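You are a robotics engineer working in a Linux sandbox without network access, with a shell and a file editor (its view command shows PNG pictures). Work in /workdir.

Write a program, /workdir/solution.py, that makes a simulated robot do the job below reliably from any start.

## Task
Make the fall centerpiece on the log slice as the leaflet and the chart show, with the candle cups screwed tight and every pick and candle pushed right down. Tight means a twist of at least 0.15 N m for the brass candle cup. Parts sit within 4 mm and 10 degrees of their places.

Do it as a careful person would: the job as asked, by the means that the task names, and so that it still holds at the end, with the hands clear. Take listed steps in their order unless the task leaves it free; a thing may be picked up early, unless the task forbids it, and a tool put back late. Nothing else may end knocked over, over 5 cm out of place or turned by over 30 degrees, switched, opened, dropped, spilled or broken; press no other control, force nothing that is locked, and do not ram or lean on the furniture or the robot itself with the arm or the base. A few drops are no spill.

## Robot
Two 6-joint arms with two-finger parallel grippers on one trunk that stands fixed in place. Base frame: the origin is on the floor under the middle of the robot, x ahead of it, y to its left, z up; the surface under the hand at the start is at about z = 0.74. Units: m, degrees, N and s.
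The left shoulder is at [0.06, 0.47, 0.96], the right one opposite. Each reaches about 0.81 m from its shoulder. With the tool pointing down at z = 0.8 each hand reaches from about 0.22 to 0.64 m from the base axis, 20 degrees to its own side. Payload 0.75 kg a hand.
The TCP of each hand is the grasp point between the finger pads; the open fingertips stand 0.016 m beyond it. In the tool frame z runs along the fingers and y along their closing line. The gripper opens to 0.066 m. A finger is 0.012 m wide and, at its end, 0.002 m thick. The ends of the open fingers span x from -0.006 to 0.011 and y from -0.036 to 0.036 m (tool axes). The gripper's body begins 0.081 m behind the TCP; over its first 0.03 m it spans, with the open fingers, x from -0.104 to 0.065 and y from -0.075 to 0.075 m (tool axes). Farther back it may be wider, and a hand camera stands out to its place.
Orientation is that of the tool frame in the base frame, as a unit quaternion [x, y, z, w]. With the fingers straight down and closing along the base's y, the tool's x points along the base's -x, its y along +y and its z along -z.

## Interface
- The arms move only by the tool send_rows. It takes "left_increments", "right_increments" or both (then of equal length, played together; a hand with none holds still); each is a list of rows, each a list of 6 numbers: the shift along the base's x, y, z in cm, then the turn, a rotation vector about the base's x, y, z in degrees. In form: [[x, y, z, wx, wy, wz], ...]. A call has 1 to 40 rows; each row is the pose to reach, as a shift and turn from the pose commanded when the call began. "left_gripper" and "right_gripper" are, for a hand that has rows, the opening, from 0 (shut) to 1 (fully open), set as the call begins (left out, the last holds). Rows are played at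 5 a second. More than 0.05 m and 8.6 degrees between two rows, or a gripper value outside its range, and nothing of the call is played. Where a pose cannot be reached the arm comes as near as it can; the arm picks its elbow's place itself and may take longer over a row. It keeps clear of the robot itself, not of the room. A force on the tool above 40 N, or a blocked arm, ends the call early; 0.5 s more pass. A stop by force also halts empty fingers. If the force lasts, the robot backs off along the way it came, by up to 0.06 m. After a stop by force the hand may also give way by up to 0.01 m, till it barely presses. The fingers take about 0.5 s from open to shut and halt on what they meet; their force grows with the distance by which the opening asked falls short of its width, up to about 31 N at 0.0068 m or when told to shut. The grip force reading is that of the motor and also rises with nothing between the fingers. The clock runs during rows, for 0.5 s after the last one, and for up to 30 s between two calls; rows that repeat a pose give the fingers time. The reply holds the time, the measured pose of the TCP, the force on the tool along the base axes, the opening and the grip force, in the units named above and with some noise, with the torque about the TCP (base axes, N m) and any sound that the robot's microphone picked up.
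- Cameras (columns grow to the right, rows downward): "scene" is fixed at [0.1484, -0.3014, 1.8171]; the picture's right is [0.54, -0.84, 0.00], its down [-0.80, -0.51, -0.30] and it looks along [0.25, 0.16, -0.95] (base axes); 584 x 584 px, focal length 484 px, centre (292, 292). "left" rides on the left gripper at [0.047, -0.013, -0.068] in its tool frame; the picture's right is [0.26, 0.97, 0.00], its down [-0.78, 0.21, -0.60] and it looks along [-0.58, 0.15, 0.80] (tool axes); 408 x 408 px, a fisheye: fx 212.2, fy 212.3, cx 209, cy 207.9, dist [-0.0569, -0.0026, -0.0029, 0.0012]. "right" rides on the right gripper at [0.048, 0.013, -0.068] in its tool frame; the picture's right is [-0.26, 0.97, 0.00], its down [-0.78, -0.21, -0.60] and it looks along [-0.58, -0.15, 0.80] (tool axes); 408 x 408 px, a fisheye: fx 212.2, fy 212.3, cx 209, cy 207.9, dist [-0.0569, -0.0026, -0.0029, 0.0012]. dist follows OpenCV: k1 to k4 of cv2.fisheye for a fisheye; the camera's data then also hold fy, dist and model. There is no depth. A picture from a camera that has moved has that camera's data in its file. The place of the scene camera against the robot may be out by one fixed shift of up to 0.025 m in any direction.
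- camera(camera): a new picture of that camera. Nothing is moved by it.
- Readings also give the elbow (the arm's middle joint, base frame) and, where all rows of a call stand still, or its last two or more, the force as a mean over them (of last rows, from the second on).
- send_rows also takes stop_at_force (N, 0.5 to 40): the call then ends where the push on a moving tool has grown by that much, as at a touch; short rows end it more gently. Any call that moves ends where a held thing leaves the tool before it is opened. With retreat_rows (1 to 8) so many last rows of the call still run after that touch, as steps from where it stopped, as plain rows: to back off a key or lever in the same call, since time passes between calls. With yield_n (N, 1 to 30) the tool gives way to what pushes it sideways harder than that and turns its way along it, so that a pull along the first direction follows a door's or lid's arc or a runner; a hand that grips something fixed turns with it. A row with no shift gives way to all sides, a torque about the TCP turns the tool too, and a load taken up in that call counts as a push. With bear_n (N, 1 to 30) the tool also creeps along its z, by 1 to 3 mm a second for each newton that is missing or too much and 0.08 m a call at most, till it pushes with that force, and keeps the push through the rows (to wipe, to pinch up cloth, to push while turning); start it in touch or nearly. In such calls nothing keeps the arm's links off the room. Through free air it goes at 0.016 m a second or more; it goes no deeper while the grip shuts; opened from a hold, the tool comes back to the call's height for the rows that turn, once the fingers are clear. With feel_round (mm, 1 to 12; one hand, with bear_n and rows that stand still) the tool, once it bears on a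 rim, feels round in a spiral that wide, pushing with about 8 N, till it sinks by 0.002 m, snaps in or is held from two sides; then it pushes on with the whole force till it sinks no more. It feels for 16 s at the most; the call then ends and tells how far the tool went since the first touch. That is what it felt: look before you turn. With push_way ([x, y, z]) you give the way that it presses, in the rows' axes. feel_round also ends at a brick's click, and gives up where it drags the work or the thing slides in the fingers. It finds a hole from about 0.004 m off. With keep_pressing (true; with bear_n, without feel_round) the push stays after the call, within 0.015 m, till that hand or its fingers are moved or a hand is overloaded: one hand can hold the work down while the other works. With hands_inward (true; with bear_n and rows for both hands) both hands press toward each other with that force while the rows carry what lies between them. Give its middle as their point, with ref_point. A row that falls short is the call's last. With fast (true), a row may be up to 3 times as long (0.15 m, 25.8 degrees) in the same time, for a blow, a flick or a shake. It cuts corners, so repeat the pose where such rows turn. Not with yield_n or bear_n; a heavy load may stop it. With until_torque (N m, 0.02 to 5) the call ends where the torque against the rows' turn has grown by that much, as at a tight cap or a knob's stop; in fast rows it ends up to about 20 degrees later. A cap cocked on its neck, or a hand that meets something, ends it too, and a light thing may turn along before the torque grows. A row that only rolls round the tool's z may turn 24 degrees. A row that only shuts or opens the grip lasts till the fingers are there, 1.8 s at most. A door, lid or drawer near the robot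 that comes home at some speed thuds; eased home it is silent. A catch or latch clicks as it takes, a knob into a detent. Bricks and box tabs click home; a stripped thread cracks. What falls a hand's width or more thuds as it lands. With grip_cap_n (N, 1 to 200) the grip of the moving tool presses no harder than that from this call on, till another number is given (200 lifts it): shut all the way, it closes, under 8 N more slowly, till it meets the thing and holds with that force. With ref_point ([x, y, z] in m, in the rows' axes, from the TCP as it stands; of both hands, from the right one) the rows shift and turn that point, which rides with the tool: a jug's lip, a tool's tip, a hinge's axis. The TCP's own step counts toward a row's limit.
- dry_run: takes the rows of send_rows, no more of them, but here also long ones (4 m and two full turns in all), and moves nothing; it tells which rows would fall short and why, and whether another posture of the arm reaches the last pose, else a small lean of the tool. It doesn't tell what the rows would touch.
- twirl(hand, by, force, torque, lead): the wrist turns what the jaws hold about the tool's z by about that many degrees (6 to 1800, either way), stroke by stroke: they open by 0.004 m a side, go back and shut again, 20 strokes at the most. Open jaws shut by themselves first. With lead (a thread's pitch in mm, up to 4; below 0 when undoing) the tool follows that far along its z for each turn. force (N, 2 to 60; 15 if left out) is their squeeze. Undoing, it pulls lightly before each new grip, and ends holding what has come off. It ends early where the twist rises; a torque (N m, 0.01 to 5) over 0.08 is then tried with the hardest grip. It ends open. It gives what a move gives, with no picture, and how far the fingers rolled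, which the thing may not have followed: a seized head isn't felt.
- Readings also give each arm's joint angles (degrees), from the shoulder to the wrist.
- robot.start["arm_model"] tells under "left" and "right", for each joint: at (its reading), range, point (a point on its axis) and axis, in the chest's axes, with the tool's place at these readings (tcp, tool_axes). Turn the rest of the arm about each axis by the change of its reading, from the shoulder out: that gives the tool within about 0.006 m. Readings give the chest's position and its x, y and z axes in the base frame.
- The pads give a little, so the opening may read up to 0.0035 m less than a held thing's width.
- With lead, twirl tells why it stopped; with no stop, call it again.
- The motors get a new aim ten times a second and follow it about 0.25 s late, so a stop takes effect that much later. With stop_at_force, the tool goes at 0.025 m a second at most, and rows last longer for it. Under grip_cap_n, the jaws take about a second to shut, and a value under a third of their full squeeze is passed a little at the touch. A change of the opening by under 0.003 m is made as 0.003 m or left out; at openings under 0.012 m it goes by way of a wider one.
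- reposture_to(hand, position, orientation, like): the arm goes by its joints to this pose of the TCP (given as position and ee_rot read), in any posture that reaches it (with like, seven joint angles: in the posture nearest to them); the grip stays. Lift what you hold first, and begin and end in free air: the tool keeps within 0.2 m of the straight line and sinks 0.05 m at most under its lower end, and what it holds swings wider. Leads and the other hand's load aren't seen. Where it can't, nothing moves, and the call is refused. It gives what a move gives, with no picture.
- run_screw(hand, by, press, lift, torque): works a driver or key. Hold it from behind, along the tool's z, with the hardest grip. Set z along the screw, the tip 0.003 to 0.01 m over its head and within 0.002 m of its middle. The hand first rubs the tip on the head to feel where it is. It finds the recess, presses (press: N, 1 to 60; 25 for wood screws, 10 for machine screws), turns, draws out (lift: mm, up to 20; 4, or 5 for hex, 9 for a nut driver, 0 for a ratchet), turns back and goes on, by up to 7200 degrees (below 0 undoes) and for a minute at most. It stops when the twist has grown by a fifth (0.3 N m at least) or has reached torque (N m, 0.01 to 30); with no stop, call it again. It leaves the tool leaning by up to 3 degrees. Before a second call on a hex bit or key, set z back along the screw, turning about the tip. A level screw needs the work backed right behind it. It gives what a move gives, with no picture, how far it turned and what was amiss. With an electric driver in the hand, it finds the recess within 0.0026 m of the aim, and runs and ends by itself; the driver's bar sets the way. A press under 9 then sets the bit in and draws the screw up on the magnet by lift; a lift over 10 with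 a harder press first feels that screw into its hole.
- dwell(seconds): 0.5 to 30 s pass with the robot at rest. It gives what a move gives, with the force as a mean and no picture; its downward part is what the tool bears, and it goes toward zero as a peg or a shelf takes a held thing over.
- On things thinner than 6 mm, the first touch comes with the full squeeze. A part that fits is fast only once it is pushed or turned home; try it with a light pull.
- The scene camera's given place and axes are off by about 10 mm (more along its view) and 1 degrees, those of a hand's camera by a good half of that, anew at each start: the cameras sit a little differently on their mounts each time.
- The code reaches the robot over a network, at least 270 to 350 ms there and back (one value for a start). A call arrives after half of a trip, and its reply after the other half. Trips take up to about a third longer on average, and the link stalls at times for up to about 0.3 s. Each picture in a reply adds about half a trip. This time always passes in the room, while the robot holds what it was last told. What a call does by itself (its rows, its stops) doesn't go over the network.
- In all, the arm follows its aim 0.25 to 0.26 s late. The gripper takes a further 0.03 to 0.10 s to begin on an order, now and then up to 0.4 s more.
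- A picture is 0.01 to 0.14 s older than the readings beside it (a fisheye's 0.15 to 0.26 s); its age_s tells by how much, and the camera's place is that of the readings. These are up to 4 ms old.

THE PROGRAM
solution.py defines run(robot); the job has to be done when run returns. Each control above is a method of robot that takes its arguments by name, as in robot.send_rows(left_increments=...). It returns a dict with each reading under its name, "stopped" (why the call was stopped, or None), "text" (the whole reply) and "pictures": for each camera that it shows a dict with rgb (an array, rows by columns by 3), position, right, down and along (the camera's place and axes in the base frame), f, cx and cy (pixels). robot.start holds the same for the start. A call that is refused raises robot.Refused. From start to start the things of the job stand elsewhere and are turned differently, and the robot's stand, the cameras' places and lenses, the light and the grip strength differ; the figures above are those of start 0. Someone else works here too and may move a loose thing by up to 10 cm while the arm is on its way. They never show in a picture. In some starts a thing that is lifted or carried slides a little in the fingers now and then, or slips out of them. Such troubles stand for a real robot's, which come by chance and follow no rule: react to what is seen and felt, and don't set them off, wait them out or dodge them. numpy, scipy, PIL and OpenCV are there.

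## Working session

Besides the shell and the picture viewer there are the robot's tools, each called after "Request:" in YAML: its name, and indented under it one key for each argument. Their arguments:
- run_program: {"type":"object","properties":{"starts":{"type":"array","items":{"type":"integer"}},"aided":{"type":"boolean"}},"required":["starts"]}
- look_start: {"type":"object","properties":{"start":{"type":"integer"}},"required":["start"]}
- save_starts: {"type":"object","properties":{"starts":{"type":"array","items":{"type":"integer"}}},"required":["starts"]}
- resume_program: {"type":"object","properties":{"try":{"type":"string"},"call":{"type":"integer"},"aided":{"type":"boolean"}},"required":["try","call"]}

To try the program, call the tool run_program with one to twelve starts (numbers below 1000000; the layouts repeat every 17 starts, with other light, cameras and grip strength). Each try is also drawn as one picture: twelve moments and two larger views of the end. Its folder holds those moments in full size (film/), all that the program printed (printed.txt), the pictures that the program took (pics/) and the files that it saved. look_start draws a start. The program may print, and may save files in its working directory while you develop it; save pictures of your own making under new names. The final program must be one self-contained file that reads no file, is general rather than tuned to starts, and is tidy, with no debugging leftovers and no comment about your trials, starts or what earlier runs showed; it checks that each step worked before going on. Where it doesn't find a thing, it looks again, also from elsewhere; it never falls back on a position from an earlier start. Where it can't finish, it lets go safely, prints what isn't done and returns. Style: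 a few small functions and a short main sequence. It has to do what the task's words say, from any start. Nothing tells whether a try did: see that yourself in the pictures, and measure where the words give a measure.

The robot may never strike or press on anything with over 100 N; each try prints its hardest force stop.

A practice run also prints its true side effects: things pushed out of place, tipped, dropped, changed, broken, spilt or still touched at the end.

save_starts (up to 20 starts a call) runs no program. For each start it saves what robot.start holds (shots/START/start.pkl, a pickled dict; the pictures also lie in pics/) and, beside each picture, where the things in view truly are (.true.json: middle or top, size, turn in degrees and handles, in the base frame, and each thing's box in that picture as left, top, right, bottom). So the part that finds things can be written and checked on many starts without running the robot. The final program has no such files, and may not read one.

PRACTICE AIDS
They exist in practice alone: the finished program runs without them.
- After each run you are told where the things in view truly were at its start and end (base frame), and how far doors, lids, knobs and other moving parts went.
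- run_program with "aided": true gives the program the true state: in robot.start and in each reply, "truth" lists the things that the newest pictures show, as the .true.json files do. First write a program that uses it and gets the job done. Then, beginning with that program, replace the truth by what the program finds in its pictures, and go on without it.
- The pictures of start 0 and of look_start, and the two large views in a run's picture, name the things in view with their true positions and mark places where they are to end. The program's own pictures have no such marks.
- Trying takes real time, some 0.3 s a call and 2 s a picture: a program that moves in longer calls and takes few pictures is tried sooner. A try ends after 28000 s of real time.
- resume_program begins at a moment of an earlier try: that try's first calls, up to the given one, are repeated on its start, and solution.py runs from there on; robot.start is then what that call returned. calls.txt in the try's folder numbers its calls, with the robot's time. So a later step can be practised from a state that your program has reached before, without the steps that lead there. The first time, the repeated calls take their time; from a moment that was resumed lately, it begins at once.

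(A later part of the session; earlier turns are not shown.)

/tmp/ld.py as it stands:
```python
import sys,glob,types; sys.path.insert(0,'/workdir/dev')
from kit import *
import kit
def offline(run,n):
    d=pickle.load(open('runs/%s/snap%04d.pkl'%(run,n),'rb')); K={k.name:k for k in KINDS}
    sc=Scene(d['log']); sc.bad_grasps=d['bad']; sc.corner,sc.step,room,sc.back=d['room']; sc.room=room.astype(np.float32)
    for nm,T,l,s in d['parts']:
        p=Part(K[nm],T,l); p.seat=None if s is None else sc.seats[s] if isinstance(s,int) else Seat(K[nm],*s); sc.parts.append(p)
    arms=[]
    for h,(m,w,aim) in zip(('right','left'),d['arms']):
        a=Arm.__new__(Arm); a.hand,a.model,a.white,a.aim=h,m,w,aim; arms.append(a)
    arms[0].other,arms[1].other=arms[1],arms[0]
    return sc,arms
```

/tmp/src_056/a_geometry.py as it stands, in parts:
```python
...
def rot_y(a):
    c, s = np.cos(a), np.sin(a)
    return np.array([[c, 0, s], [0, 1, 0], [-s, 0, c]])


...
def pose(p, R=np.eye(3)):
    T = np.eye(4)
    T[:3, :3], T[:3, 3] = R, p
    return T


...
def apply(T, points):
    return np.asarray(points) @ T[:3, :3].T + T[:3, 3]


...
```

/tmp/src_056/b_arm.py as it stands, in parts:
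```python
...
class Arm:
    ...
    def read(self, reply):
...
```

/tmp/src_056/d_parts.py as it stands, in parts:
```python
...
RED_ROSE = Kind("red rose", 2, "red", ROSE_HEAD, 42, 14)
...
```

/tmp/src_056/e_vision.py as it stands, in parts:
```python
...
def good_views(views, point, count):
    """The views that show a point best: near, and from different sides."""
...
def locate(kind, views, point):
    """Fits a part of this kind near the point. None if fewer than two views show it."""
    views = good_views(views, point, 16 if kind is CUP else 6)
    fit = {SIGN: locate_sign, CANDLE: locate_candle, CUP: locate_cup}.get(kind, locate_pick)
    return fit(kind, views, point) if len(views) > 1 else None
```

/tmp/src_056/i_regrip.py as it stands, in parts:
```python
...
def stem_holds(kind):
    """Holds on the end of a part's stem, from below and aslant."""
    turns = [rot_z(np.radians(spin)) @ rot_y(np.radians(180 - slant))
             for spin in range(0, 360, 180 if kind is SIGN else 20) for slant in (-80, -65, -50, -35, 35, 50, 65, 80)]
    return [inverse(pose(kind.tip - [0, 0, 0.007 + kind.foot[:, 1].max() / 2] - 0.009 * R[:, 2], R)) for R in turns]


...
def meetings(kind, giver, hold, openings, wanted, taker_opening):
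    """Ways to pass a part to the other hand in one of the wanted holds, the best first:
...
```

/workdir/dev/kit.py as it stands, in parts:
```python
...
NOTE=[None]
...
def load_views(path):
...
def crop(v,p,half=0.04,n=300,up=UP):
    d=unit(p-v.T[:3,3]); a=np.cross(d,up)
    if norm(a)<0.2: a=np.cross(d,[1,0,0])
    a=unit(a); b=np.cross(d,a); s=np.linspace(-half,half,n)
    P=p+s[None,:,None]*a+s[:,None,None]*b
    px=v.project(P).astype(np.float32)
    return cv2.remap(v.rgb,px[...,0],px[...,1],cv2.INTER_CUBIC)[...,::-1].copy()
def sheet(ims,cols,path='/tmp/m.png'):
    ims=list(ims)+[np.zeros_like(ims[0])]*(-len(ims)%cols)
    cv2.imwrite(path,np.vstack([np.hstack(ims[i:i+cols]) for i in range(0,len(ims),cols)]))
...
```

Request:
run_program:
  starts: [412,413,414,415,416,417,418,419,421,424,425,426]

```text
start 412: the program ran to its end; ended at 4962 s after 2328 calls; force stops 0; side effects: none; picture: runs/056_start412/film.png
truly, at the start (base frame, m): drilled log slice middle [0.459, -0.132, 0.76], turned -89.0 degrees; green hydrangea pick middle [0.55, -0.348, 0.783], turned -90.0 degrees; orange pumpkin pick middle [0.55, -0.42, 0.782], turned -43.0 degrees; red rose pick middle [0.59, -0.559, 0.753], turned -17.0 degrees; pine cone pick middle [0.477, -0.347, 0.787], turned 51.0 degrees; orange pumpkin pick middle [0.542, -0.583, 0.774], turned -23.0 degrees; white rose pick middle [0.479, -0.421, 0.777], turned 145.0 degrees; white rose pick middle [0.48, 0.098, 0.777], turned -168.0 degrees; orange pumpkin pick middle [0.596, 0.302, 0.774], turned 39.0 degrees; pine cone pick middle [0.55, 0.097, 0.787], turned -74.0 degrees; red rose pick middle [0.387, 0.231, 0.753], turned 152.0 degrees; orange pumpkin pick middle [0.429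, 0.187, 0.757], turned -21.0 degrees; green hydrangea pick middle [0.55, 0.17, 0.783], turned 67.0 degrees; little chalk sign middle [0.621, 0.17, 0.782], turned -90.0 degrees; yellow taper candle middle [0.622, -0.42, 0.807], turned -90.0 degrees; yellow taper candle middle [0.622, 0.098, 0.807], turned -90.0 degrees
truly, at the end (base frame, m): drilled log slice middle [0.459, -0.132, 0.76], turned -89.0 degrees; green hydrangea pick middle [0.577, -0.159, 0.787], turned -87.0 degrees; orange pumpkin pick middle [0.552, -0.208, 0.786], turned -122.0 degrees; red rose pick middle [0.507, -0.24, 0.781], turned -69.0 degrees; pine cone pick middle [0.453, -0.252, 0.791], turned 103.0 degrees; orange pumpkin pick middle [0.399, -0.236, 0.786], turned -112.0 degrees; white rose pick middle [0.36, -0.2, 0.781], turned 138.0 degrees; white rose pick middle [0.355, -0.073, 0.781], turned 63.0 degrees; orange pumpkin pick middle [0.395, -0.031, 0.786], turned -1.0 degrees; pine cone pick middle [0.448, -0.013, 0.791], turned -84.0 degrees; red rose pick middle [0.501, -0.02, 0.781], turned -50.0 degrees; orange pumpkin pick middle [0.549, -0.053, 0.786], turned 97.0 degrees; green hydrangea pick middle [0.576, -0.103, 0.787], turned 158.0 degrees; little chalk sign middle [0.339, -0.135, 0.785], turned -90.0 degrees; yellow taper candle middle [0.439, -0.169, 0.844], turned 170.0 degrees; yellow taper candle middle [0.501, -0.131, 0.844], turned 147.0 degrees
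The centerpiece is done.

start 413: the program ran to its end; ended at 4655 s after 2103 calls; force stops 0; side effects: none; picture: runs/056_start413/film.png
truly, at the start (base frame, m): drilled log slice middle [0.376, -0.015, 0.76], turned -96.0 degrees; green hydrangea pick middle [0.4, -0.248, 0.783], turned -90.0 degrees; orange pumpkin pick middle [0.4, -0.32, 0.782], turned -43.0 degrees; red rose pick middle [0.398, -0.392, 0.777], turned 4.0 degrees; pine cone pick middle [0.327, -0.246, 0.787], turned 51.0 degrees; orange pumpkin pick middle [0.303, -0.455, 0.774], turned 121.0 degrees; white rose pick middle [0.33, -0.321, 0.777], turned 145.0 degrees; white rose pick middle [0.33, 0.198, 0.777], turned -168.0 degrees; orange pumpkin pick middle [0.4, 0.342, 0.782], turned -121.0 degrees; pine cone pick middle [0.4, 0.197, 0.787], turned -74.0 degrees; red rose pick middle [0.207, 0.388, 0.753], turned 47.0 degrees; orange pumpkin pick middle [0.328, 0.27, 0.782], turned 20.0 degrees; green hydrangea pick middle [0.4, 0.27, 0.783], turned 67.0 degrees; little chalk sign middle [0.471, 0.27, 0.782], turned -90.0 degrees; yellow taper candle middle [0.472, -0.32, 0.807], turned -90.0 degrees; yellow taper candle middle [0.472, 0.198, 0.807], turned -90.0 degrees
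truly, at the end (base frame, m): drilled log slice middle [0.375, -0.018, 0.76], turned -96.0 degrees; green hydrangea pick middle [0.488, -0.057, 0.787], turned 85.0 degrees; orange pumpkin pick middle [0.459, -0.105, 0.786], turned -140.0 degrees; red rose pick middle [0.409, -0.131, 0.781], turned -81.0 degrees; pine cone pick middle [0.354, -0.136, 0.791], turned -40.0 degrees; orange pumpkin pick middle [0.301, -0.113, 0.786], turned 24.0 degrees; white rose pick middle [0.268, -0.072, 0.781], turned 131.0 degrees; white rose pick middle [0.283, 0.058, 0.781], turned -158.0 degrees; orange pumpkin pick middle [0.324, 0.09, 0.786], turned 144.0 degrees; pine cone pick middle [0.38, 0.101, 0.791], turned -150.0 degrees; red rose pick middle [0.434, 0.085, 0.781], turned 91.0 degrees; orange pumpkin pick middle [0.476, 0.049, 0.786], turned -45.0 degrees; green hydrangea pick middle [0.495, -0.003, 0.787], turned 101.0 degrees; little chalk sign middle [0.255, -0.005, 0.786], turned -96.0 degrees; yellow taper candle middle [0.35, -0.051, 0.844], turned -173.0 degrees; yellow taper candle middle [0.417, -0.023, 0.844], turned -85.0 degrees
Looking again, as the candle cup is not where it was.
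Looking again, as the arm was stopped on its way.
Looking again, as the hydrangea did not stay in its place.
The centerpiece is done.

start 414: the program ran to its end; ended at 4687 s after 2110 calls; force stops 0; side effects: none; picture: runs/056_start414/film.png
truly, at the start (base frame, m): drilled log slice middle [0.382, -0.018, 0.76], turned -95.0 degrees; green hydrangea pick middle [0.4, -0.248, 0.783], turned -90.0 degrees; orange pumpkin pick middle [0.4, -0.32, 0.782], turned -43.0 degrees; red rose pick middle [0.424, -0.451, 0.753], turned -59.0 degrees; pine cone pick middle [0.327, -0.247, 0.787], turned 51.0 degrees; orange pumpkin pick middle [0.328, -0.392, 0.782], turned 98.0 degrees; white rose pick middle [0.329, -0.321, 0.777], turned 145.0 degrees; white rose pick middle [0.33, 0.198, 0.777], turned -168.0 degrees; orange pumpkin pick middle [0.427, 0.398, 0.774], turned -166.0 degrees; pine cone pick middle [0.401, 0.197, 0.787], turned -74.0 degrees; red rose pick middle [0.339, 0.382, 0.769], turned 164.0 degrees; orange pumpkin pick middle [0.328, 0.27, 0.782], turned 20.0 degrees; green hydrangea pick middle [0.4, 0.27, 0.783], turned 67.0 degrees; little chalk sign middle [0.471, 0.27, 0.782], turned -90.0 degrees; yellow taper candle middle [0.472, -0.32, 0.807], turned -90.0 degrees; yellow taper candle middle [0.472, 0.198, 0.807], turned -90.0 degrees
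truly, at the end (base frame, m): drilled log slice middle [0.381, -0.018, 0.76], turned -95.0 degrees; green hydrangea pick middle [0.495, -0.054, 0.787], turned 11.0 degrees; orange pumpkin pick middle [0.466, -0.101, 0.786], turned -139.0 degrees; red rose pick middle [0.421, -0.132, 0.781], turned 180.0 degrees; pine cone pick middle [0.362, -0.136, 0.791], turned 6.0 degrees; orange pumpkin pick middle [0.313, -0.115, 0.786], turned 3.0 degrees; white rose pick middle [0.274, -0.075, 0.781], turned 53.0 degrees; white rose pick middle [0.286, 0.056, 0.781], turned -163.0 degrees; orange pumpkin pick middle [0.327, 0.09, 0.786], turned 100.0 degrees; pine cone pick middle [0.382, 0.102, 0.791], turned -143.0 degrees; red rose pick middle [0.437, 0.089, 0.781], turned 167.0 degrees; orange pumpkin pick middle [0.479, 0.052, 0.786], turned -43.0 degrees; green hydrangea pick middle [0.498, 0.001, 0.787], turned -68.0 degrees; little chalk sign middle [0.262, -0.008, 0.785], turned -95.0 degrees; yellow taper candle middle [0.358, -0.052, 0.844], turned 179.0 degrees; yellow taper candle middle [0.424, -0.021, 0.844], turned 32.0 degrees
Looking again, as the fingers met something beside the red rose.
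The centerpiece is done.

start 415: the program ran to its end; ended at 4377 s after 2012 calls; force stops 0; side effects: none; picture: runs/056_start415/film.png
truly, at the start (base frame, m): drilled log slice middle [0.43, 0.032, 0.76], turned -92.0 degrees; green hydrangea pick middle [0.5, -0.198, 0.783], turned -90.0 degrees; orange pumpkin pick middle [0.5, -0.27, 0.782], turned -43.0 degrees; red rose pick middle [0.549, -0.391, 0.766], turned -21.0 degrees; pine cone pick middle [0.427, -0.197, 0.787], turned 51.0 degrees; orange pumpkin pick middle [0.346, -0.523, 0.764], turned 96.0 degrees; white rose pick middle [0.429, -0.271, 0.777], turned 145.0 degrees; white rose pick middle [0.43, 0.248, 0.777], turned -168.0 degrees; orange pumpkin pick middle [0.51, 0.428, 0.774], turned 147.0 degrees; pine cone pick middle [0.501, 0.247, 0.787], turned -74.0 degrees; red rose pick middle [0.426, 0.393, 0.777], turned -27.0 degrees; orange pumpkin pick middle [0.428, 0.32, 0.782], turned 20.0 degrees; green hydrangea pick middle [0.5, 0.32, 0.783], turned 67.0 degrees; little chalk sign middle [0.571, 0.32, 0.782], turned -90.0 degrees; yellow taper candle middle [0.572, -0.27, 0.807], turned -90.0 degrees; yellow taper candle middle [0.572, 0.248, 0.807], turned -90.0 degrees
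truly, at the end (base frame, m): drilled log slice middle [0.43, 0.035, 0.76], turned -92.0 degrees; green hydrangea pick middle [0.544, 0.004, 0.787], turned -9.0 degrees; orange pumpkin pick middle [0.518, -0.046, 0.786], turned -55.0 degrees; red rose pick middle [0.472, -0.077, 0.781], turned -115.0 degrees; pine cone pick middle [0.415, -0.086, 0.791], turned -21.0 degrees; orange pumpkin pick middle [0.364, -0.065, 0.786], turned -94.0 degrees; white rose pick middle [0.328, -0.026, 0.781], turned 119.0 degrees; white rose pick middle [0.331, 0.104, 0.781], turned -156.0 degrees; orange pumpkin pick middle [0.371, 0.139, 0.786], turned 59.0 degrees; pine cone pick middle [0.426, 0.154, 0.791], turned -131.0 degrees; red rose pick middle [0.481, 0.146, 0.781], turned -119.0 degrees; orange pumpkin pick middle [0.522, 0.11, 0.786], turned -46.0 degrees; green hydrangea pick middle [0.546, 0.06, 0.787], turned -119.0 degrees; little chalk sign middle [0.309, 0.039, 0.785], turned -92.0 degrees; yellow taper candle middle [0.407, 0.0, 0.844], turned 179.0 degrees; yellow taper candle middle [0.472, 0.033, 0.844], turned 178.0 degrees
The centerpiece is done.

start 416: the program ran to its end; ended at 4610 s after 2099 calls; force stops 0; side effects: none; picture: runs/056_start416/film.png
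truly, at the start (base frame, m): drilled log slice middle [0.454, -0.096, 0.76], turned -90.0 degrees; green hydrangea pick middle [0.5, -0.298, 0.783], turned -90.0 degrees; orange pumpkin pick middle [0.5, -0.37, 0.782], turned -43.0 degrees; red rose pick middle [0.555, -0.528, 0.753], turned -9.0 degrees; pine cone pick middle [0.427, -0.296, 0.787], turned 51.0 degrees; orange pumpkin pick middle [0.364, -0.331, 0.764], turned 135.0 degrees; white rose pick middle [0.43, -0.371, 0.777], turned 145.0 degrees; white rose pick middle [0.43, 0.148, 0.777], turned -168.0 degrees; orange pumpkin pick middle [0.611, 0.356, 0.774], turned -40.0 degrees; pine cone pick middle [0.5, 0.147, 0.787], turned -74.0 degrees; red rose pick middle [0.406, 0.355, 0.752], turned 106.0 degrees; orange pumpkin pick middle [0.428, 0.22, 0.782], turned 20.0 degrees; green hydrangea pick middle [0.5, 0.22, 0.783], turned 67.0 degrees; little chalk sign middle [0.571, 0.22, 0.782], turned -90.0 degrees; yellow taper candle middle [0.572, -0.37, 0.807], turned -90.0 degrees; yellow taper candle middle [0.572, 0.148, 0.807], turned -90.0 degrees
truly, at the end (base frame, m): drilled log slice middle [0.452, -0.097, 0.76], turned -90.0 degrees; green hydrangea pick middle [0.568, -0.123, 0.787], turned -179.0 degrees; orange pumpkin pick middle [0.391, -0.199, 0.786], turned -133.0 degrees; red rose pick middle [0.496, -0.206, 0.781], turned -44.0 degrees; pine cone pick middle [0.442, -0.216, 0.791], turned -39.0 degrees; orange pumpkin pick middle [0.544, -0.175, 0.786], turned 17.0 degrees; white rose pick middle [0.35, -0.162, 0.781], turned 55.0 degrees; white rose pick middle [0.351, -0.03, 0.781], turned -120.0 degrees; orange pumpkin pick middle [0.391, 0.006, 0.786], turned -71.0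 degrees; pine cone pick middle [0.446, 0.022, 0.791], turned -125.0 degrees; red rose pick middle [0.502, 0.015, 0.781], turned 180.0 degrees; orange pumpkin pick middle [0.545, -0.02, 0.786], turned -80.0 degrees; green hydrangea pick middle [0.571, -0.07, 0.787], turned -122.0 degrees; little chalk sign middle [0.332, -0.096, 0.785], turned -91.0 degrees; yellow taper candle middle [0.431, -0.133, 0.844], turned -180.0 degrees; yellow taper candle middle [0.494, -0.097, 0.844], turned -169.0 degrees
The centerpiece is done.

start 417: the program ran to its end; ended at 4456 s after 1997 calls; force stops 0; side effects: none; picture: runs/056_start417/film.png
truly, at the start (base frame, m): drilled log slice middle [0.491, -0.022, 0.76], turned -94.0 degrees; green hydrangea pick middle [0.55, -0.248, 0.783], turned -90.0 degrees; orange pumpkin pick middle [0.55, -0.32, 0.782], turned -43.0 degrees; red rose pick middle [0.607, -0.454, 0.753], turned -93.0 degrees; pine cone pick middle [0.477, -0.246, 0.787], turned 51.0 degrees; orange pumpkin pick middle [0.439, -0.405, 0.774], turned -39.0 degrees; white rose pick middle [0.48, -0.321, 0.777], turned 145.0 degrees; white rose pick middle [0.48, 0.198, 0.777], turned -168.0 degrees; orange pumpkin pick middle [0.606, 0.424, 0.774], turned 160.0 degrees; pine cone pick middle [0.55, 0.197, 0.787], turned -74.0 degrees; red rose pick middle [0.4, 0.378, 0.753], turned 57.0 degrees; orange pumpkin pick middle [0.478, 0.27, 0.782], turned 20.0 degrees; green hydrangea pick middle [0.55, 0.27, 0.783], turned 67.0 degrees; little chalk sign middle [0.621, 0.27, 0.782], turned -90.0 degrees; yellow taper candle middle [0.622, -0.32, 0.807], turned -90.0 degrees; yellow taper candle middle [0.622, 0.198, 0.807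], turned -90.0 degrees
truly, at the end (base frame, m): drilled log slice middle [0.49, -0.023, 0.76], turned -94.0 degrees; green hydrangea pick middle [0.606, -0.059, 0.787], turned -33.0 degrees; orange pumpkin pick middle [0.575, -0.108, 0.786], turned -57.0 degrees; red rose pick middle [0.527, -0.136, 0.781], turned -27.0 degrees; pine cone pick middle [0.473, -0.142, 0.791], turned -44.0 degrees; orange pumpkin pick middle [0.42, -0.122, 0.786], turned -134.0 degrees; white rose pick middle [0.383, -0.082, 0.781], turned 51.0 degrees; white rose pick middle [0.394, 0.05, 0.781], turned -160.0 degrees; orange pumpkin pick middle [0.436, 0.085, 0.786], turned 66.0 degrees; pine cone pick middle [0.491, 0.096, 0.791], turned 72.0 degrees; red rose pick middle [0.542, 0.082, 0.781], turned 9.0 degrees; orange pumpkin pick middle [0.587, 0.047, 0.786], turned -83.0 degrees; green hydrangea pick middle [0.608, -0.005, 0.787], turned 73.0 degrees; little chalk sign middle [0.37, -0.015, 0.785], turned -94.0 degrees; yellow taper candle middle [0.466, -0.058, 0.844], turned -65.0 degrees; yellow taper candle middle [0.532, -0.026, 0.844], turned -126.0 degrees
The centerpiece is done.

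start 418: the program ran to its end; ended at 4351 s after 1939 calls; force stops 0; side effects: none; picture: runs/056_start418/film.png
truly, at the start (base frame, m): drilled log slice middle [0.484, -0.074, 0.76], turned -89.0 degrees; green hydrangea pick middle [0.55, -0.298, 0.783], turned -90.0 degrees; orange pumpkin pick middle [0.55, -0.37, 0.782], turned -43.0 degrees; red rose pick middle [0.622, -0.535, 0.753], turned 64.0 degrees; pine cone pick middle [0.43, -0.235, 0.769], turned 124.0 degrees; orange pumpkin pick middle [0.463, -0.475, 0.774], turned -105.0 degrees; white rose pick middle [0.479, -0.371, 0.777], turned 145.0 degrees; white rose pick middle [0.48, 0.148, 0.777], turned -168.0 degrees; orange pumpkin pick middle [0.559, 0.326, 0.774], turned -152.0 degrees; pine cone pick middle [0.551, 0.147, 0.787], turned -74.0 degrees; red rose pick middle [0.476, 0.293, 0.777], turned -27.0 degrees; orange pumpkin pick middle [0.478, 0.22, 0.782], turned 20.0 degrees; green hydrangea pick middle [0.55, 0.22, 0.783], turned 67.0 degrees; little chalk sign middle [0.621, 0.22, 0.782], turned -90.0 degrees; yellow taper candle middle [0.622, -0.37, 0.807], turned -90.0 degrees; yellow taper candle middle [0.622, 0.148, 0.807], turned -90.0 degrees
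truly, at the end (base frame, m): drilled log slice middle [0.482, -0.076, 0.76], turned -88.0 degrees; green hydrangea pick middle [0.598, -0.099, 0.787], turned -98.0 degrees; orange pumpkin pick middle [0.575, -0.151, 0.786], turned 69.0 degrees; red rose pick middle [0.529, -0.185, 0.781], turned -14.0 degrees; pine cone pick middle [0.477, -0.197, 0.791], turned -21.0 degrees; orange pumpkin pick middle [0.422, -0.18, 0.786], turned 167.0 degrees; white rose pick middle [0.38, -0.144, 0.781], turned 53.0 degrees; white rose pick middle [0.377, -0.017, 0.781], turned 62.0 degrees; orange pumpkin pick middle [0.417, 0.027, 0.786], turned -132.0 degrees; pine cone pick middle [0.47, 0.044, 0.791], turned -63.0 degrees; red rose pick middle [0.523, 0.034, 0.781], turned 54.0 degrees; orange pumpkin pick middle [0.571, 0.005, 0.786], turned -81.0 degrees; green hydrangea pick middle [0.596, -0.044, 0.787], turned 0.0 degrees; little chalk sign middle [0.361, -0.079, 0.785], turned -88.0 degrees; yellow taper candle middle [0.462, -0.112, 0.844], turned 174.0 degrees; yellow taper candle middle [0.524, -0.074, 0.844], turned -159.0 degrees
The centerpiece is done.

start 419: the program ran to its end; ended at 4823 s after 2198 calls; force stops 0; side effects: none; picture: runs/056_start419/film.png
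truly, at the start (base frame, m): drilled log slice middle [0.382, -0.08, 0.76], turned -89.0 degrees; green hydrangea pick middle [0.45, -0.298, 0.783], turned -90.0 degrees; orange pumpkin pick middle [0.45, -0.37, 0.782], turned -43.0 degrees; red rose pick middle [0.445, -0.522, 0.753], turned 68.0 degrees; pine cone pick middle [0.377, -0.297, 0.787], turned 51.0 degrees; orange pumpkin pick middle [0.324, -0.459, 0.757], turned 16.0 degrees; white rose pick middle [0.379, -0.371, 0.777], turned 145.0 degrees; white rose pick middle [0.38, 0.148, 0.777], turned -168.0 degrees; orange pumpkin pick middle [0.467, 0.346, 0.774], turned -37.0 degrees; pine cone pick middle [0.451, 0.147, 0.787], turned -74.0 degrees; red rose pick middle [0.284, 0.369, 0.753], turned -5.0 degrees; orange pumpkin pick middle [0.337, 0.236, 0.774], turned -112.0 degrees; green hydrangea pick middle [0.45, 0.22, 0.783], turned 67.0 degrees; little chalk sign middle [0.521, 0.22, 0.782], turned -90.0 degrees; yellow taper candle middle [0.522, -0.37, 0.807], turned -90.0 degrees; yellow taper candle middle [0.522, 0.148, 0.807], turned -90.0 degrees
truly, at the end (base frame, m): drilled log slice middle [0.383, -0.082, 0.76], turned -89.0 degrees; green hydrangea pick middle [0.498, -0.109, 0.787], turned -178.0 degrees; orange pumpkin pick middle [0.476, -0.158, 0.786], turned -132.0 degrees; red rose pick middle [0.43, -0.192, 0.781], turned 2.0 degrees; pine cone pick middle [0.376, -0.203, 0.791], turned 36.0 degrees; orange pumpkin pick middle [0.323, -0.185, 0.786], turned -52.0 degrees; white rose pick middle [0.282, -0.15, 0.781], turned 59.0 degrees; white rose pick middle [0.281, -0.019, 0.781], turned -144.0 degrees; orange pumpkin pick middle [0.32, 0.02, 0.786], turned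 -126.0 degrees; pine cone pick middle [0.373, 0.037, 0.791], turned -104.0 degrees; red rose pick middle [0.426, 0.029, 0.781], turned -67.0 degrees; orange pumpkin pick middle [0.474, -0.003, 0.786], turned 19.0 degrees; green hydrangea pick middle [0.498, -0.053, 0.787], turned -99.0 degrees; little chalk sign middle [0.263, -0.084, 0.785], turned -89.0 degrees; yellow taper candle middle [0.362, -0.118, 0.844], turned -170.0 degrees; yellow taper candle middle [0.425, -0.081, 0.844], turned -88.0 degrees
The centerpiece is done.

start 421: the program ran to its end; ended at 4482 s after 2084 calls; force stops 0; side effects: none; picture: runs/056_start421/film.png
truly, at the start (base frame, m): drilled log slice middle [0.436, -0.185, 0.76], turned -89.0 degrees; green hydrangea pick middle [0.5, -0.398, 0.783], turned -90.0 degrees; orange pumpkin pick middle [0.5, -0.47, 0.782], turned -43.0 degrees; red rose pick middle [0.512, -0.668, 0.753], turned -135.0 degrees; pine cone pick middle [0.427, -0.396, 0.787], turned 51.0 degrees; orange pumpkin pick middle [0.408, -0.578, 0.774], turned -62.0 degrees; white rose pick middle [0.43, -0.471, 0.777], turned 145.0 degrees; white rose pick middle [0.43, 0.048, 0.777], turned -168.0 degrees; orange pumpkin pick middle [0.548, 0.245, 0.774], turned -20.0 degrees; pine cone pick middle [0.5, 0.047, 0.787], turned -74.0 degrees; red rose pick middle [0.36, 0.27, 0.753], turned -154.0 degrees; orange pumpkin pick middle [0.428, 0.12, 0.782], turned 20.0 degrees; green hydrangea pick middle [0.5, 0.12, 0.783], turned 67.0 degrees; little chalk sign middle [0.571, 0.12, 0.782], turned -90.0 degrees; yellow taper candle middle [0.572, -0.47, 0.807], turned -90.0 degrees; yellow taper candle middle [0.572, 0.048,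 0.807], turned -90.0 degrees
truly, at the end (base frame, m): drilled log slice middle [0.435, -0.185, 0.76], turned -88.0 degrees; green hydrangea pick middle [0.5, -0.398, 0.783], turned -90.0 degrees; orange pumpkin pick middle [0.529, -0.26, 0.786], turned -131.0 degrees; red rose pick middle [0.348, -0.635, 0.769], turned -119.0 degrees; pine cone pick middle [0.427, -0.396, 0.787], turned 51.0 degrees; orange pumpkin pick middle [0.377, -0.289, 0.786], turned -60.0 degrees; white rose pick middle [0.43, -0.471, 0.777], turned 145.0 degrees; white rose pick middle [0.43, 0.048, 0.777], turned -168.0 degrees; orange pumpkin pick middle [0.37, -0.085, 0.786], turned -7.0 degrees; pine cone pick middle [0.5, 0.047, 0.787], turned -74.0 degrees; red rose pick middle [0.483, -0.296, 0.781], turned 23.0 degrees; orange pumpkin pick middle [0.523, -0.105, 0.786], turned -69.0 degrees; green hydrangea pick middle [0.5, 0.12, 0.783], turned 67.0 degrees; little chalk sign middle [0.314, -0.188, 0.786], turned -88.0 degrees; yellow taper candle middle [0.572, -0.47, 0.807], turned -90.0 degrees; yellow taper candle middle [0.572, 0.048, 0.807], turned -90.0 degrees
Looking again, as the red rose is not where it was.
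Looking again, as the red rose can't be turned in the hands.
Looking again, as the fingers met something beside the red rose.
Looking again, as a red rose is not to be seen.
Looking again, as a red rose is not to be seen.
Looking again, as a red rose is not to be seen.
Looking again, as a red rose is not to be seen.
Looking again, as a red rose is not to be seen.
Looking again, as a red rose is not to be seen.
Looking again, as a red rose is not to be seen.
Looking again, as a red rose is not to be seen.
Looking again, as a red rose is not to be seen.
Looking again, as a red rose is not to be seen.
Stopped, as a red rose could not be put in its place.
Not done: red rose, white rose, white rose, hydrangea, hydrangea, pine cone, pine cone, candle, candle, candle.

start 424: the program ran to its end; ended at 4508 s after 2049 calls; force stops 0; side effects: none; picture: runs/056_start424/film.png
truly, at the start (base frame, m): drilled log slice middle [0.457, -0.07, 0.76], turned -85.0 degrees; green hydrangea pick middle [0.5, -0.298, 0.783], turned -90.0 degrees; orange pumpkin pick middle [0.5, -0.37, 0.782], turned -43.0 degrees; red rose pick middle [0.498, -0.442, 0.777], turned 4.0 degrees; pine cone pick middle [0.427, -0.297, 0.787], turned 51.0 degrees; orange pumpkin pick middle [0.404, -0.483, 0.774], turned 128.0 degrees; white rose pick middle [0.429, -0.371, 0.777], turned 145.0 degrees; white rose pick middle [0.43, 0.148, 0.777], turned -168.0 degrees; orange pumpkin pick middle [0.511, 0.356, 0.757], turned 159.0 degrees; pine cone pick middle [0.501, 0.147, 0.787], turned -74.0 degrees; red rose pick middle [0.401, 0.338, 0.753], turned 90.0 degrees; orange pumpkin pick middle [0.428, 0.22, 0.782], turned 20.0 degrees; green hydrangea pick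 middle [0.5, 0.22, 0.783], turned 67.0 degrees; little chalk sign middle [0.571, 0.22, 0.782], turned -90.0 degrees; yellow taper candle middle [0.572, -0.37, 0.807], turned -90.0 degrees; yellow taper candle middle [0.572, 0.148, 0.807], turned -90.0 degrees
truly, at the end (base frame, m): drilled log slice middle [0.454, -0.071, 0.76], turned -85.0 degrees; green hydrangea pick middle [0.572, -0.09, 0.787], turned 75.0 degrees; orange pumpkin pick middle [0.552, -0.142, 0.786], turned -69.0 degrees; red rose pick middle [0.509, -0.176, 0.781], turned -76.0 degrees; pine cone pick middle [0.457, -0.19, 0.791], turned -36.0 degrees; orange pumpkin pick middle [0.402, -0.179, 0.786], turned 42.0 degrees; white rose pick middle [0.36, -0.143, 0.781], turned 159.0 degrees; white rose pick middle [0.349, -0.018, 0.781], turned 104.0 degrees; orange pumpkin pick middle [0.384, 0.026, 0.786], turned 46.0 degrees; pine cone pick middle [0.435, 0.047, 0.791], turned -76.0 degrees; red rose pick middle [0.492, 0.041, 0.781], turned 101.0 degrees; orange pumpkin pick middle [0.54, 0.014, 0.786], turned -79.0 degrees; green hydrangea pick middle [0.569, -0.035, 0.787], turned 177.0 degrees; little chalk sign middle [0.336, -0.081, 0.786], turned -85.0 degrees; yellow taper candle middle [0.436, -0.109, 0.844], turned -173.0 degrees; yellow taper candle middle [0.496, -0.068, 0.844], turned -46.0 degrees
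The centerpiece is done.

start 425: the program ran to its end; ended at 4592 s after 2131 calls; force stops 0; side effects: none; picture: runs/056_start425/film.png
truly, at the start (base frame, m): drilled log slice middle [0.369, -0.123, 0.76], turned -94.0 degrees; green hydrangea pick middle [0.4, -0.348, 0.783], turned -90.0 degrees; orange pumpkin pick middle [0.4, -0.42, 0.782], turned -43.0 degrees; red rose pick middle [0.398, -0.492, 0.777], turned 4.0 degrees; pine cone pick middle [0.327, -0.347, 0.787], turned 51.0 degrees; orange pumpkin pick middle [0.287, -0.5, 0.774], turned 1.0 degrees; white rose pick middle [0.329, -0.421, 0.777], turned 145.0 degrees; white rose pick middle [0.33, 0.098, 0.777], turned -168.0 degrees; orange pumpkin pick middle [0.508, 0.307, 0.774], turned 43.0 degrees; pine cone pick middle [0.4, 0.097, 0.787], turned -74.0 degrees; red rose pick middle [0.241, 0.294, 0.753], turned 104.0 degrees; orange pumpkin pick middle [0.328, 0.17, 0.782], turned 20.0 degrees; green hydrangea pick middle [0.4, 0.17, 0.783], turned 67.0 degrees; little chalk sign middle [0.471, 0.17, 0.782], turned -90.0 degrees; yellow taper candle middle [0.472, -0.42, 0.807], turned -90.0 degrees; yellow taper candle middle [0.472, 0.098, 0.807], turned -90.0 degrees
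truly, at the end (base frame, m): drilled log slice middle [0.368, -0.123, 0.76], turned -94.0 degrees; green hydrangea pick middle [0.483, -0.161, 0.787], turned -93.0 degrees; orange pumpkin pick middle [0.455, -0.207, 0.786], turned -138.0 degrees; red rose pick middle [0.404, -0.235, 0.781], turned -57.0 degrees; pine cone pick middle [0.35, -0.241, 0.791], turned 7.0 degrees; orange pumpkin pick middle [0.299, -0.221, 0.786], turned -94.0 degrees; white rose pick middle [0.264, -0.18, 0.781], turned 115.0 degrees; white rose pick middle [0.27, -0.053, 0.781], turned 20.0 degrees; orange pumpkin pick middle [0.315, -0.016, 0.786], turned -52.0 degrees; pine cone pick middle [0.368, -0.002, 0.791], turned 67.0 degrees; red rose pick middle [0.421, -0.014, 0.781], turned -66.0 degrees; orange pumpkin pick middle [0.465, -0.051, 0.786], turned -94.0 degrees; green hydrangea pick middle [0.486, -0.105, 0.787], turned -119.0 degrees; little chalk sign middle [0.249, -0.114, 0.785], turned -94.0 degrees; yellow taper candle middle [0.345, -0.157, 0.844], turned 175.0 degrees; yellow taper candle middle [0.41, -0.126, 0.844], turned 165.0 degrees
The centerpiece is done.

start 426: the program ran to its end; ended at 6849 s after 3246 calls; force stops 0; side effects: none; picture: runs/056_start426/film.png
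truly, at the start (base frame, m): drilled log slice middle [0.487, -0.07, 0.76], turned -89.0 degrees; green hydrangea pick middle [0.55, -0.298, 0.783], turned -90.0 degrees; orange pumpkin pick middle [0.55, -0.37, 0.782], turned -43.0 degrees; red rose pick middle [0.592, -0.502, 0.753], turned -51.0 degrees; pine cone pick middle [0.347, -0.206, 0.762], turned 40.0 degrees; orange pumpkin pick middle [0.431, -0.479, 0.774], turned -178.0 degrees; white rose pick middle [0.48, -0.371, 0.777], turned 145.0 degrees; white rose pick middle [0.48, 0.148, 0.777], turned -168.0 degrees; orange pumpkin pick middle [0.54, 0.335, 0.774], turned -86.0 degrees; pine cone pick middle [0.55, 0.147, 0.787], turned -74.0 degrees; red rose pick middle [0.335, 0.288, 0.753], turned 139.0 degrees; orange pumpkin pick middle [0.478, 0.22, 0.782], turned 20.0 degrees; green hydrangea pick middle [0.55, 0.22, 0.783], turned 67.0 degrees; little chalk sign middle [0.621, 0.22, 0.782], turned -90.0 degrees; yellow taper candle middle [0.622, -0.37, 0.807], turned -90.0 degrees; yellow taper candle middle [0.622, 0.148, 0.807], turned -90.0 degrees
truly, at the end (base frame, m): drilled log slice middle [0.481, -0.072, 0.76], turned -89.0 degrees; green hydrangea pick middle [0.598, -0.098, 0.787], turned -13.0 degrees; orange pumpkin pick middle [0.574, -0.15, 0.786], turned 14.0 degrees; red rose pick middle [0.53, -0.181, 0.781], turned -156.0 degrees; pine cone pick middle [0.472, -0.193, 0.791], turned 101.0 degrees; orange pumpkin pick middle [0.422, -0.175, 0.786], turned 101.0 degrees; white rose pick middle [0.379, -0.138, 0.781], turned 55.0 degrees; white rose pick middle [0.38, -0.007, 0.781], turned -166.0 degrees; orange pumpkin pick middle [0.419, 0.03, 0.786], turned 155.0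 degrees; pine cone pick middle [0.47, 0.049, 0.791], turned -68.0 degrees; red rose pick middle [0.524, 0.04, 0.781], turned -6.0 degrees; orange pumpkin pick middle [0.572, 0.005, 0.786], turned -86.0 degrees; green hydrangea pick middle [0.598, -0.044, 0.787], turned -149.0 degrees; little chalk sign middle [0.361, -0.073, 0.785], turned -90.0 degrees; yellow taper candle middle [0.46, -0.108, 0.844], turned -177.0 degrees; yellow taper candle middle [0.523, -0.072, 0.844], turned -150.0 degrees
Looking again, as the candle cup is not where it was.
Looking again, as the arm was stopped on its way.
Looking again, as the red rose is not in the fingers.
The centerpiece is done.
```

```bash
cd /workdir; awk '/^plan red/{n++} n>=2' runs/056_start421/notes.txt | grep -v -E "^   (slack)|^  (log|holes|settled)|^SNAP" | sed 's/^survey.*\( red:[^ ]*\).*/survey\1/' | grep -v "^   stem" | cut -c1-135 | head -40; ls runs/056_start421/views*
```

```text
plan red rose right  [23.7  inf 35.7 35.7 37.4]
  there: likeness 0.55 change [ 2.4 -3.  -0.7]
  at part p [ 594.6 -746.5  754.8] tilt 7.1 F [-5.2  4.2  9.9] Tq [0.04, 0.49, -0.12] w 0.0636 1.7 
  gripped p [ 593.2 -748.9  755. ] tilt 7.2 F [-12.1   6.9  11.5] Tq [-0.02, 0.25, -0.06] w 0.0452 4.9 
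  lifted p [ 592.3 -748.9  791.7] tilt 7.1 F [ 4.7 -3.1 -1.9] Tq [-0.02, 0.01, -0.04] w 0.0327 4.8 
  pre [-0.8 -0.1  6.1] [ 0.599 -0.295 -0.745]
  hold: likeness 0.85 centre [-0.5  0.1  3.2] tip [  2.2  -3.1 -38.6] axis [ 0.064 -0.076 -0.995]
  cost inf least 0.0
TROUBLE the red rose can't be turned in the hands
set down False 1.8119321713051815e-05 0.09645680413763812 [ 0.3434 -0.6317  0.76  ] [-0.  0. -1.]
  down p [ 343.4 -631.2  755.1] tilt 0.3 F [-2.6  1.7  9. ] Tq [0.15, 0.13, 0.0] w 0.0307 4.8 
survey red:61(349,-632,745)t161
plan red rose right  [28.   inf 40.  40.  41.9]
  there: likeness 0.58 change [-0.6 -0.6  0.3]
  met p [ 348.1 -633.9  755.1] tilt 0.1 F [-4.3  1.6 17.9] Tq [0.34, 0.59, 0.01] w 0.066 0.8 
TROUBLE the fingers met something beside the red rose
survey red:87(367,270,753)t72
plan red rose left halt [ inf  inf 28.2 28.3 25.8]
  there: likeness 0.93 change [-0.3  0.3  0. ]
  at part p [367.7 271.6 755. ] tilt 33.9 F [-3.1  1.3  1. ] Tq [0.04, 0.0, -0.02] w 0.066 0.0 
  gripped p [368.1 271.3 755. ] tilt 33.9 F [0.2 1.2 4.7] Tq [0.03, 0.01, -0.11] w 0.0395 6.2 
  lifted p [367.5 272.3 797.9] tilt 33.5 F [ 3.2 -2.9 -2.1] Tq [-0.02, -0.05, -0.04] w 0.0314 5.0 
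  pre [-0.7 -0.6  1.2] [ 0.626 -0.013  0.78 ]
  hold: likeness 0.96 centre [3.2 0.8 0.2] tip [25.1 -0.4 36.1] axis [ 0.52  -0.027  0.854]
  cost 4.8 least 4.3
  poke [ -1.7   2.2 -12.2] p [474.6 -69.2 803.6] tilt 30.5 F [-2.2  3.3  0.7] Tq [-0.04, -0.01, 0.0] w 0.0311 4.4 
  pushed -8.3 p [475.3 -69.5 787.5] tilt 30.5 F [-0.6  1.7  6.1] Tq [0.05, 0.02, 0.0] w 0.0312 4.7 
  hold: likeness 0.93 centre [ 0.2  0.2 -5.8] tip [17.7 -2.2 32.4] axis [ 0.415 -0.057  0.908]
  cost 12.5 least 4.3
  poke [  0.1   1.8 -12. ] p [474.9 -66.3 797. ] tilt 26.5 F [-4.3  5.1  0.8] Tq [-0.02, -0.05, -0.02] w 0.0294 4.5 
  pushed -1.8 p [475.3 -66.1 787.1] tilt 26.3 F [-2.   1.5 10.1] Tq [0.0, 0.16, -0.04] w 0.0277 5.2 
  there: likeness 0.90 change [ 3.3 -0.5  2.9]
plan red rose right  [1.1 inf]
  there: likeness 0.90 change [2.9 1.4 0.4]
  at part p [477.3 -67.6 795.4] tilt 0.3 F [ 1.   1.3 -0.2] Tq [-0.07, 0.03, 0.06] w 0.0658 0.1 
  gripped p [475.7 -68.6 793.7] tilt 0.7 F [-0.1  0.4  2.6] Tq [-0.04, -0.05, 0.03] w 0.0349 8.2 
  lifted p [475.  -72.  827.1] tilt 1.4 F [ 1.1  0.9 -2.1] Tq [0.02, -0.03, 0.0] w 0.0241 11.3 
  pre [-0.7 -0.2  1.4] [-0.003 -0.005  1.   ]
  hold: likeness 0.96 centre [-0.3 -0.2  1.2] tip [-2.8  1.6 43.1] axis [-0.061  0.042  0.997]
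  cost 0.5 least 0.0
runs/056_start421/views0160.pkl
runs/056_start421/views1122.pkl
runs/056_start421/views1238.pkl
runs/056_start421/views1315.pkl
runs/056_start421/views1555.pkl
runs/056_start421/views1621.pkl
runs/056_start421/views1687.pkl
runs/056_start421/views1753.pkl
runs/056_start421/views1819.pkl
runs/056_start421/views1885.pkl
runs/056_start421/views1951.pkl
runs/056_start421/views2017.pkl
runs/056_start421/views2083.pkl
```

```bash
cd /workdir && grep -E "^survey|^TROUBLE|^plan red|there.*" runs/056_start421/notes.txt | awk '/^plan red/{n++} n>=1' | sed 's/^survey.*pum[^ ]* \(.*\)/survey \1/' | cut -c1-150 | awk '/^survey/{printf "survey"; for(i=1;i<=NF;i++) if($i~/^red/) printf " %s",$i; print ""; next} {print}' | head -5; grep ^survey runs/056_start421/notes.txt | awk '{for(i=1;i<=NF;i++) if($i~/^red/) printf " %s",$i; print ""}' | head -6; cat > /tmp/v1.py <<'EOF'
exec(open('/tmp/ld.py').read())
kit.NOTE[0]=open('/dev/null','w')
ims=[]
for n,p in ((1122,(0.594,-0.746,0.755)),(1238,(0.348,-0.635,0.752)),(1555,(0.348,-0.635,0.752))):
    views=load_views('runs/056_start421/views%04d.pkl'%n); p=np.array(p); vs=good_views(views,p,6)
    ims+=[crop(v,p,0.05,150) for v in vs]+[np.zeros((150,150,3),np.uint8)]*(6-len(vs))
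    q=locate(RED_ROSE,views,p); print(n,len(vs),q.centre,q.tilt,q.likeness,apply(q.T,RED_ROSE.tip))
sheet(ims,6)
EOF
python3 /tmp/v1.py
```

```text
plan red rose right  [14.   inf 26.  26.  27.8]
  there: likeness 0.00 change [ 0.7 -0.2  0.2]
TROUBLE the red rose is not where it was
survey
plan red rose right  [23.7  inf 35.7 35.7 37.4]
 red:89(367,270,753)t74 red:87(527,-672,753)t66
 red:87(367,270,753)t72 red:82(592,-743,748)t144
 red:88(367,270,753)t73 red:61(349,-632,745)t161
 red:87(367,270,753)t72
 red*:87(483,-289,794)t0
 red*:87(483,-288,794)t0
1122 6 [ 0.5921 -0.7432  0.7491] 145.027220875217 0.8231484722939266 [ 0.6095 -0.7599  0.7835]
1238 6 [ 0.3494 -0.6321  0.7431] 0.00011459665254114654 0.31032358546883615 [ 0.3494 -0.6321  0.7011]
1555 6 [ 0.3494 -0.6321  0.7424] 0.00011459665254114654 0.2986422191297469 [ 0.3494 -0.6321  0.7004]
```

View /tmp/m.png

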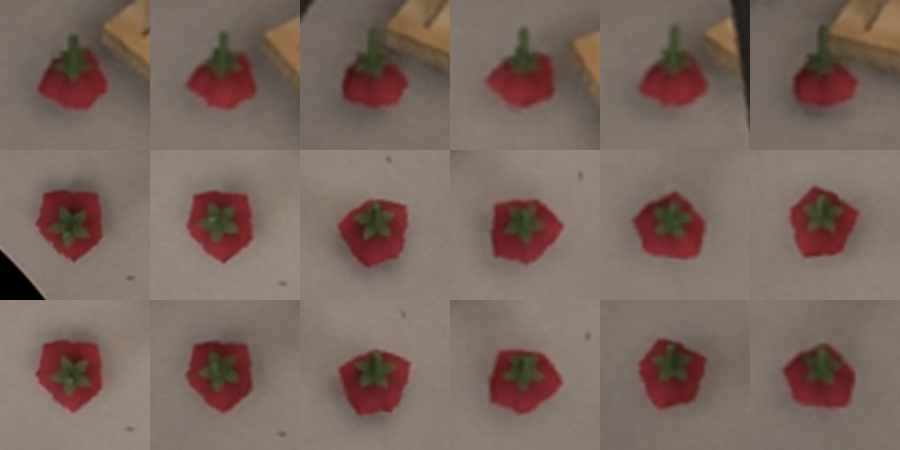

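```bash
cd /workdir && cat > /tmp/rg.py <<'EOF'
exec(open('/tmp/ld.py').read())
sc,arms=offline('056_start421',1238); R,L=arms; kind=RED_ROSE
for w in (31,40):
  for sg in (1,-1):
    out=[]
    for a in (90,110,120,130,135,140,145,150,160):
        hold=pose([0,0,0.005],rot_y(sg*np.radians(a)))
        m=meetings(kind,R,hold,np.minimum(w+np.array([0,12,28]),66),stem_holds(kind),18)
        out.append('%d:%s'%(a,'%.1f'%m[0][0] if m else '-'))
    print(w,sg,' '.join(out))
EOF
python3 /tmp/rg.py; grep -E "^plan|TROUBLE|DONE|pushed|unseen" runs/056_start426/notes.txt | awk '/^plan/{printf "\n%s",$0; next} /pushed/{printf " p%s",$2; next} /DONE/{next} {printf " %s",$0}' | cut -c1-170 | sed 's/  */ /g'; grep -c poke runs/056_start426/notes.txt
```

```text
31 1 90:0.5 110:0.2 120:0.3 130:3.4 135:5.1 140:5.8 145:14.6 150:28.3 160:-
31 -1 90:0.5 110:0.2 120:0.3 130:3.4 135:5.1 140:5.8 145:14.6 150:28.3 160:-
40 1 90:0.5 110:0.2 120:0.3 130:0.2 135:1.6 140:3.8 145:6.5 150:17.0 160:-
40 -1 90:0.5 110:0.2 120:0.3 130:0.2 135:1.6 140:3.8 145:6.5 150:17.0 160:-

plan candle cup right [2.8 inf] TROUBLE the candle cup is not where it was
plan candle cup right [5.5 inf] p-0.7 TROUBLE the arm was stopped on its way
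plan candle cup right [ 0. inf] p-0.9
plan candle cup left [8.3 5.1] p1.2
plan sign left [ inf 20.3] p1.5
plan pumpkin right [2.4 inf] p13.7 p5.7
plan pumpkin left [ inf 12.5 23.9 22.6 23.7] p-0.2
plan pumpkin right [ 0. inf] p-0.4
plan pumpkin left [inf 0.4] p0.5
plan red rose right [45.3 inf 57.3 65.8 78.4] p0.3
plan red rose left [ inf 16.7 33. 33.5 38.7] p-6.4 p-4.0 TROUBLE the red rose is not in the fingers
plan red rose left [ inf 25.2 40. 40.5 50.9] p-1.0
plan white rose right [ 0. inf] p0.1
plan white rose left [inf 1.4] p-0.5
plan hydrangea right [ 5. inf] p0.4
plan hydrangea left halt [ inf inf 28.5 inf] p0.4
plan hydrangea right [15.1 inf inf] p-2.7
plan pine cone right [27.2 inf 48.9] p-1.2
plan pine cone left [inf 1.8] p-0.8
plan candle left [ inf 16.6 20.3 28.5] p-0.9
plan candle right [ 0. inf] p-1.1
plan candle left [inf 5.5] p-0.4
70
```

```bash
cd /workdir && grep -E "^SNAP" runs/056_start426/notes.txt | awk '{printf "%d ",$2-p; p=$2} END{print ""}'; awk '/^plan candle cup/{n++} n==2' runs/056_start426/notes.txt | grep -v -E "^   (slack|stem)|^  (log|holes|settled|creep|grip p|poke)|^SNAP|^survey|torque grew" | cut -c1-150 | head -24;  awk '/^plan red/{n++} n==2' runs/056_start426/notes.txt | grep -v -E "^   (slack|stem)|^  (log|holes|settled|creep|grip p|taker off)|^SNAP|^survey" | cut -c1-125 | head -50
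```

```text
162 72 270 30 171 182 619 284 69 76 63 108 202 150 57 63 70 146 104 75 83 70 117 
plan candle cup right  [5.5 inf]
  there: likeness 0.92 change [ 0.6 -1.   0.4]
  at part p [ 418.  -358.4  763.5] tilt 6.9 F [-1.4 -0.1  1.9] Tq [0.0, 0.05, 0.04] w 0.0469 0.2 
  gripped p [ 418.1 -359.4  763.4] tilt 6.9 F [-0.8 -1.6  2. ] Tq [0.0, -0.09, -0.04] w 0.0274 32.7 
  lifted p [ 414.6 -359.3  800.4] tilt 6.3 F [-0.7 -0.8 -1.4] Tq [0.01, 0.01, -0.01] w 0.0274 32.8 
  pre [-0.5  0.4  0.5] [ 0.12  -0.005  0.993]
  hold: likeness 0.97 centre [1.  0.1 1.3] tip [ 4.1 -0.1 24.1] axis [ 0.135 -0.009  0.991]
  cost 3.5 least 1.4
  pushed -0.7 p [529.3 -75.4 799.2] tilt 7.7 F [3.2 2.2 8.5] Tq [-0.09, 0.02, 0.01] w 0.0274 33.4 
  there: likeness 0.93 change [ 0.3 -0.2  0.1]
  there: likeness 0.93 change [ 0.3 -0.2  0.1]
  screw right 21 14.000000000459622
  there: likeness 0.92 change [ 0.2 -0.1 -0. ]
  stroke to 120 twist 0.01 p [527.7 -76.4 797.7] tilt 14.1 F [-3.4 -4.7  1.1] Tq [0.27, -0.12, 0.08] w 0.027 32.9 
  stroke to 240 twist -0.03 p [528.9 -76.4 797.3] tilt 14.0 F [-3.2 -3.9  0.8] Tq [0.32, -0.13, 0.05] w 0.0272 32.5 
  stroke to 360 twist -0.05 p [530.2 -76.7 797.6] tilt 13.9 F [-4.2 -4.1  3.3] Tq [0.24, -0.09, 0.01] w 0.0268 32.7 
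  stroke to 480 twist 0.05 p [529.6 -75.9 797.2] tilt 13.9 F [2.2 1.1 3.7] Tq [0.03, 0.16, 0.05] w 0.0268 33.2 
  stroke to 600 twist -0.01 p [527.5 -76.1 793.4] tilt 13.7 F [-2.1 -2.6  1.1] Tq [0.25, -0.06, 0.05] w 0.0272 32.9 
  stroke to 720 twist -0.03 p [528.7 -76.3 795.9] tilt 13.7 F [-3.  -5.2  2.6] Tq [0.35, -0.12, 0.06] w 0.0268 33.1 
  stroke to 840 twist 0.02 p [529.6 -76.3 797. ] tilt 13.9 F [1.1 0.  3.4] Tq [0.1, 0.14, 0.03] w 0.0268 32.5 
  stroke to 960 twist 0.05 p [527.9 -76.1 794.6] tilt 13.7 F [-0.9 -2.2  2.1] Tq [0.07, 0.05, 0.06] w 0.0272 33.1 
  screw right 21 14.000000000459622
OUT OF REACH right hand out of reach, approached as far as the arm can: row 1 (row 1: the arm is stretched; short by 0.007 m and 1.0 degrees)
TROUBLE the arm was stopped on its way
plan red rose left  [ inf 16.7 33.  33.5 38.7]
  there: likeness 0.94 change [-0.6  1.7  1.1]
  at part p [331.3 274.5 756.3] tilt 42.4 F [-2.6  0.1 10.2] Tq [-0.16, -0.22, -0.06] w 0.0657 0.2 
  gripped p [331.9 274.2 756.4] tilt 42.5 F [-2.8 -0.4 12.3] Tq [0.04, 0.04, -0.05] w 0.0597 4.3 
  lifted p [330.8 274.4 794.4] tilt 42.2 F [ 1.3 -0.9 -2.8] Tq [-0.04, -0.03, -0.04] w 0.0393 5.5 
  pre [ 3.5 -0.3  4.1] [-0.564 -0.01   0.826]
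  hold: likeness 0.94 centre [ 5.2 -0.1  5.8] tip [-12.   -4.3  43.9] axis [-0.408 -0.099  0.908]
  cost 2.7 least 2.1
  poke [ -2.    2.  -14.5] p [521.9  41.8 802.8] tilt 24.0 F [-3.7  3.3  0.5] Tq [-0.01, -0.05, 0.04] w 0.0317 4.8 
  pushed -6.4 p [524.7  41.6 790.7] tilt 24.6 F [ 0.4  1.6 12.5] Tq [-0.29, -0.22, 0.07] w 0.0317 6.2 
  hold: likeness 0.85 centre [ 6.4  2.1 -1.9] tip [-3.2 -0.9 38.8] axis [-0.229 -0.072  0.971]
  cost 6.6 least 2.1
  poke [ 4.7  5.6 -7.8] p [526.1  41.7 802.8] tilt 13.6 F [ 5.4 -1.3  5.9] Tq [0.03, -0.05, -0.03] w 0.0295 5.3 
   [2224 stopped: stopped in row 3 (left hand): the held thing left the tool; the commanded pose is now the measured one]
  pushed -4.0 p [525.4  40.6 786.5] tilt 13.8 F [-7.3  5.3 10.8] Tq [0.07, 0.03, 0.04] w 0.0034 6.0 
TROUBLE the red rose is not in the fingers
```

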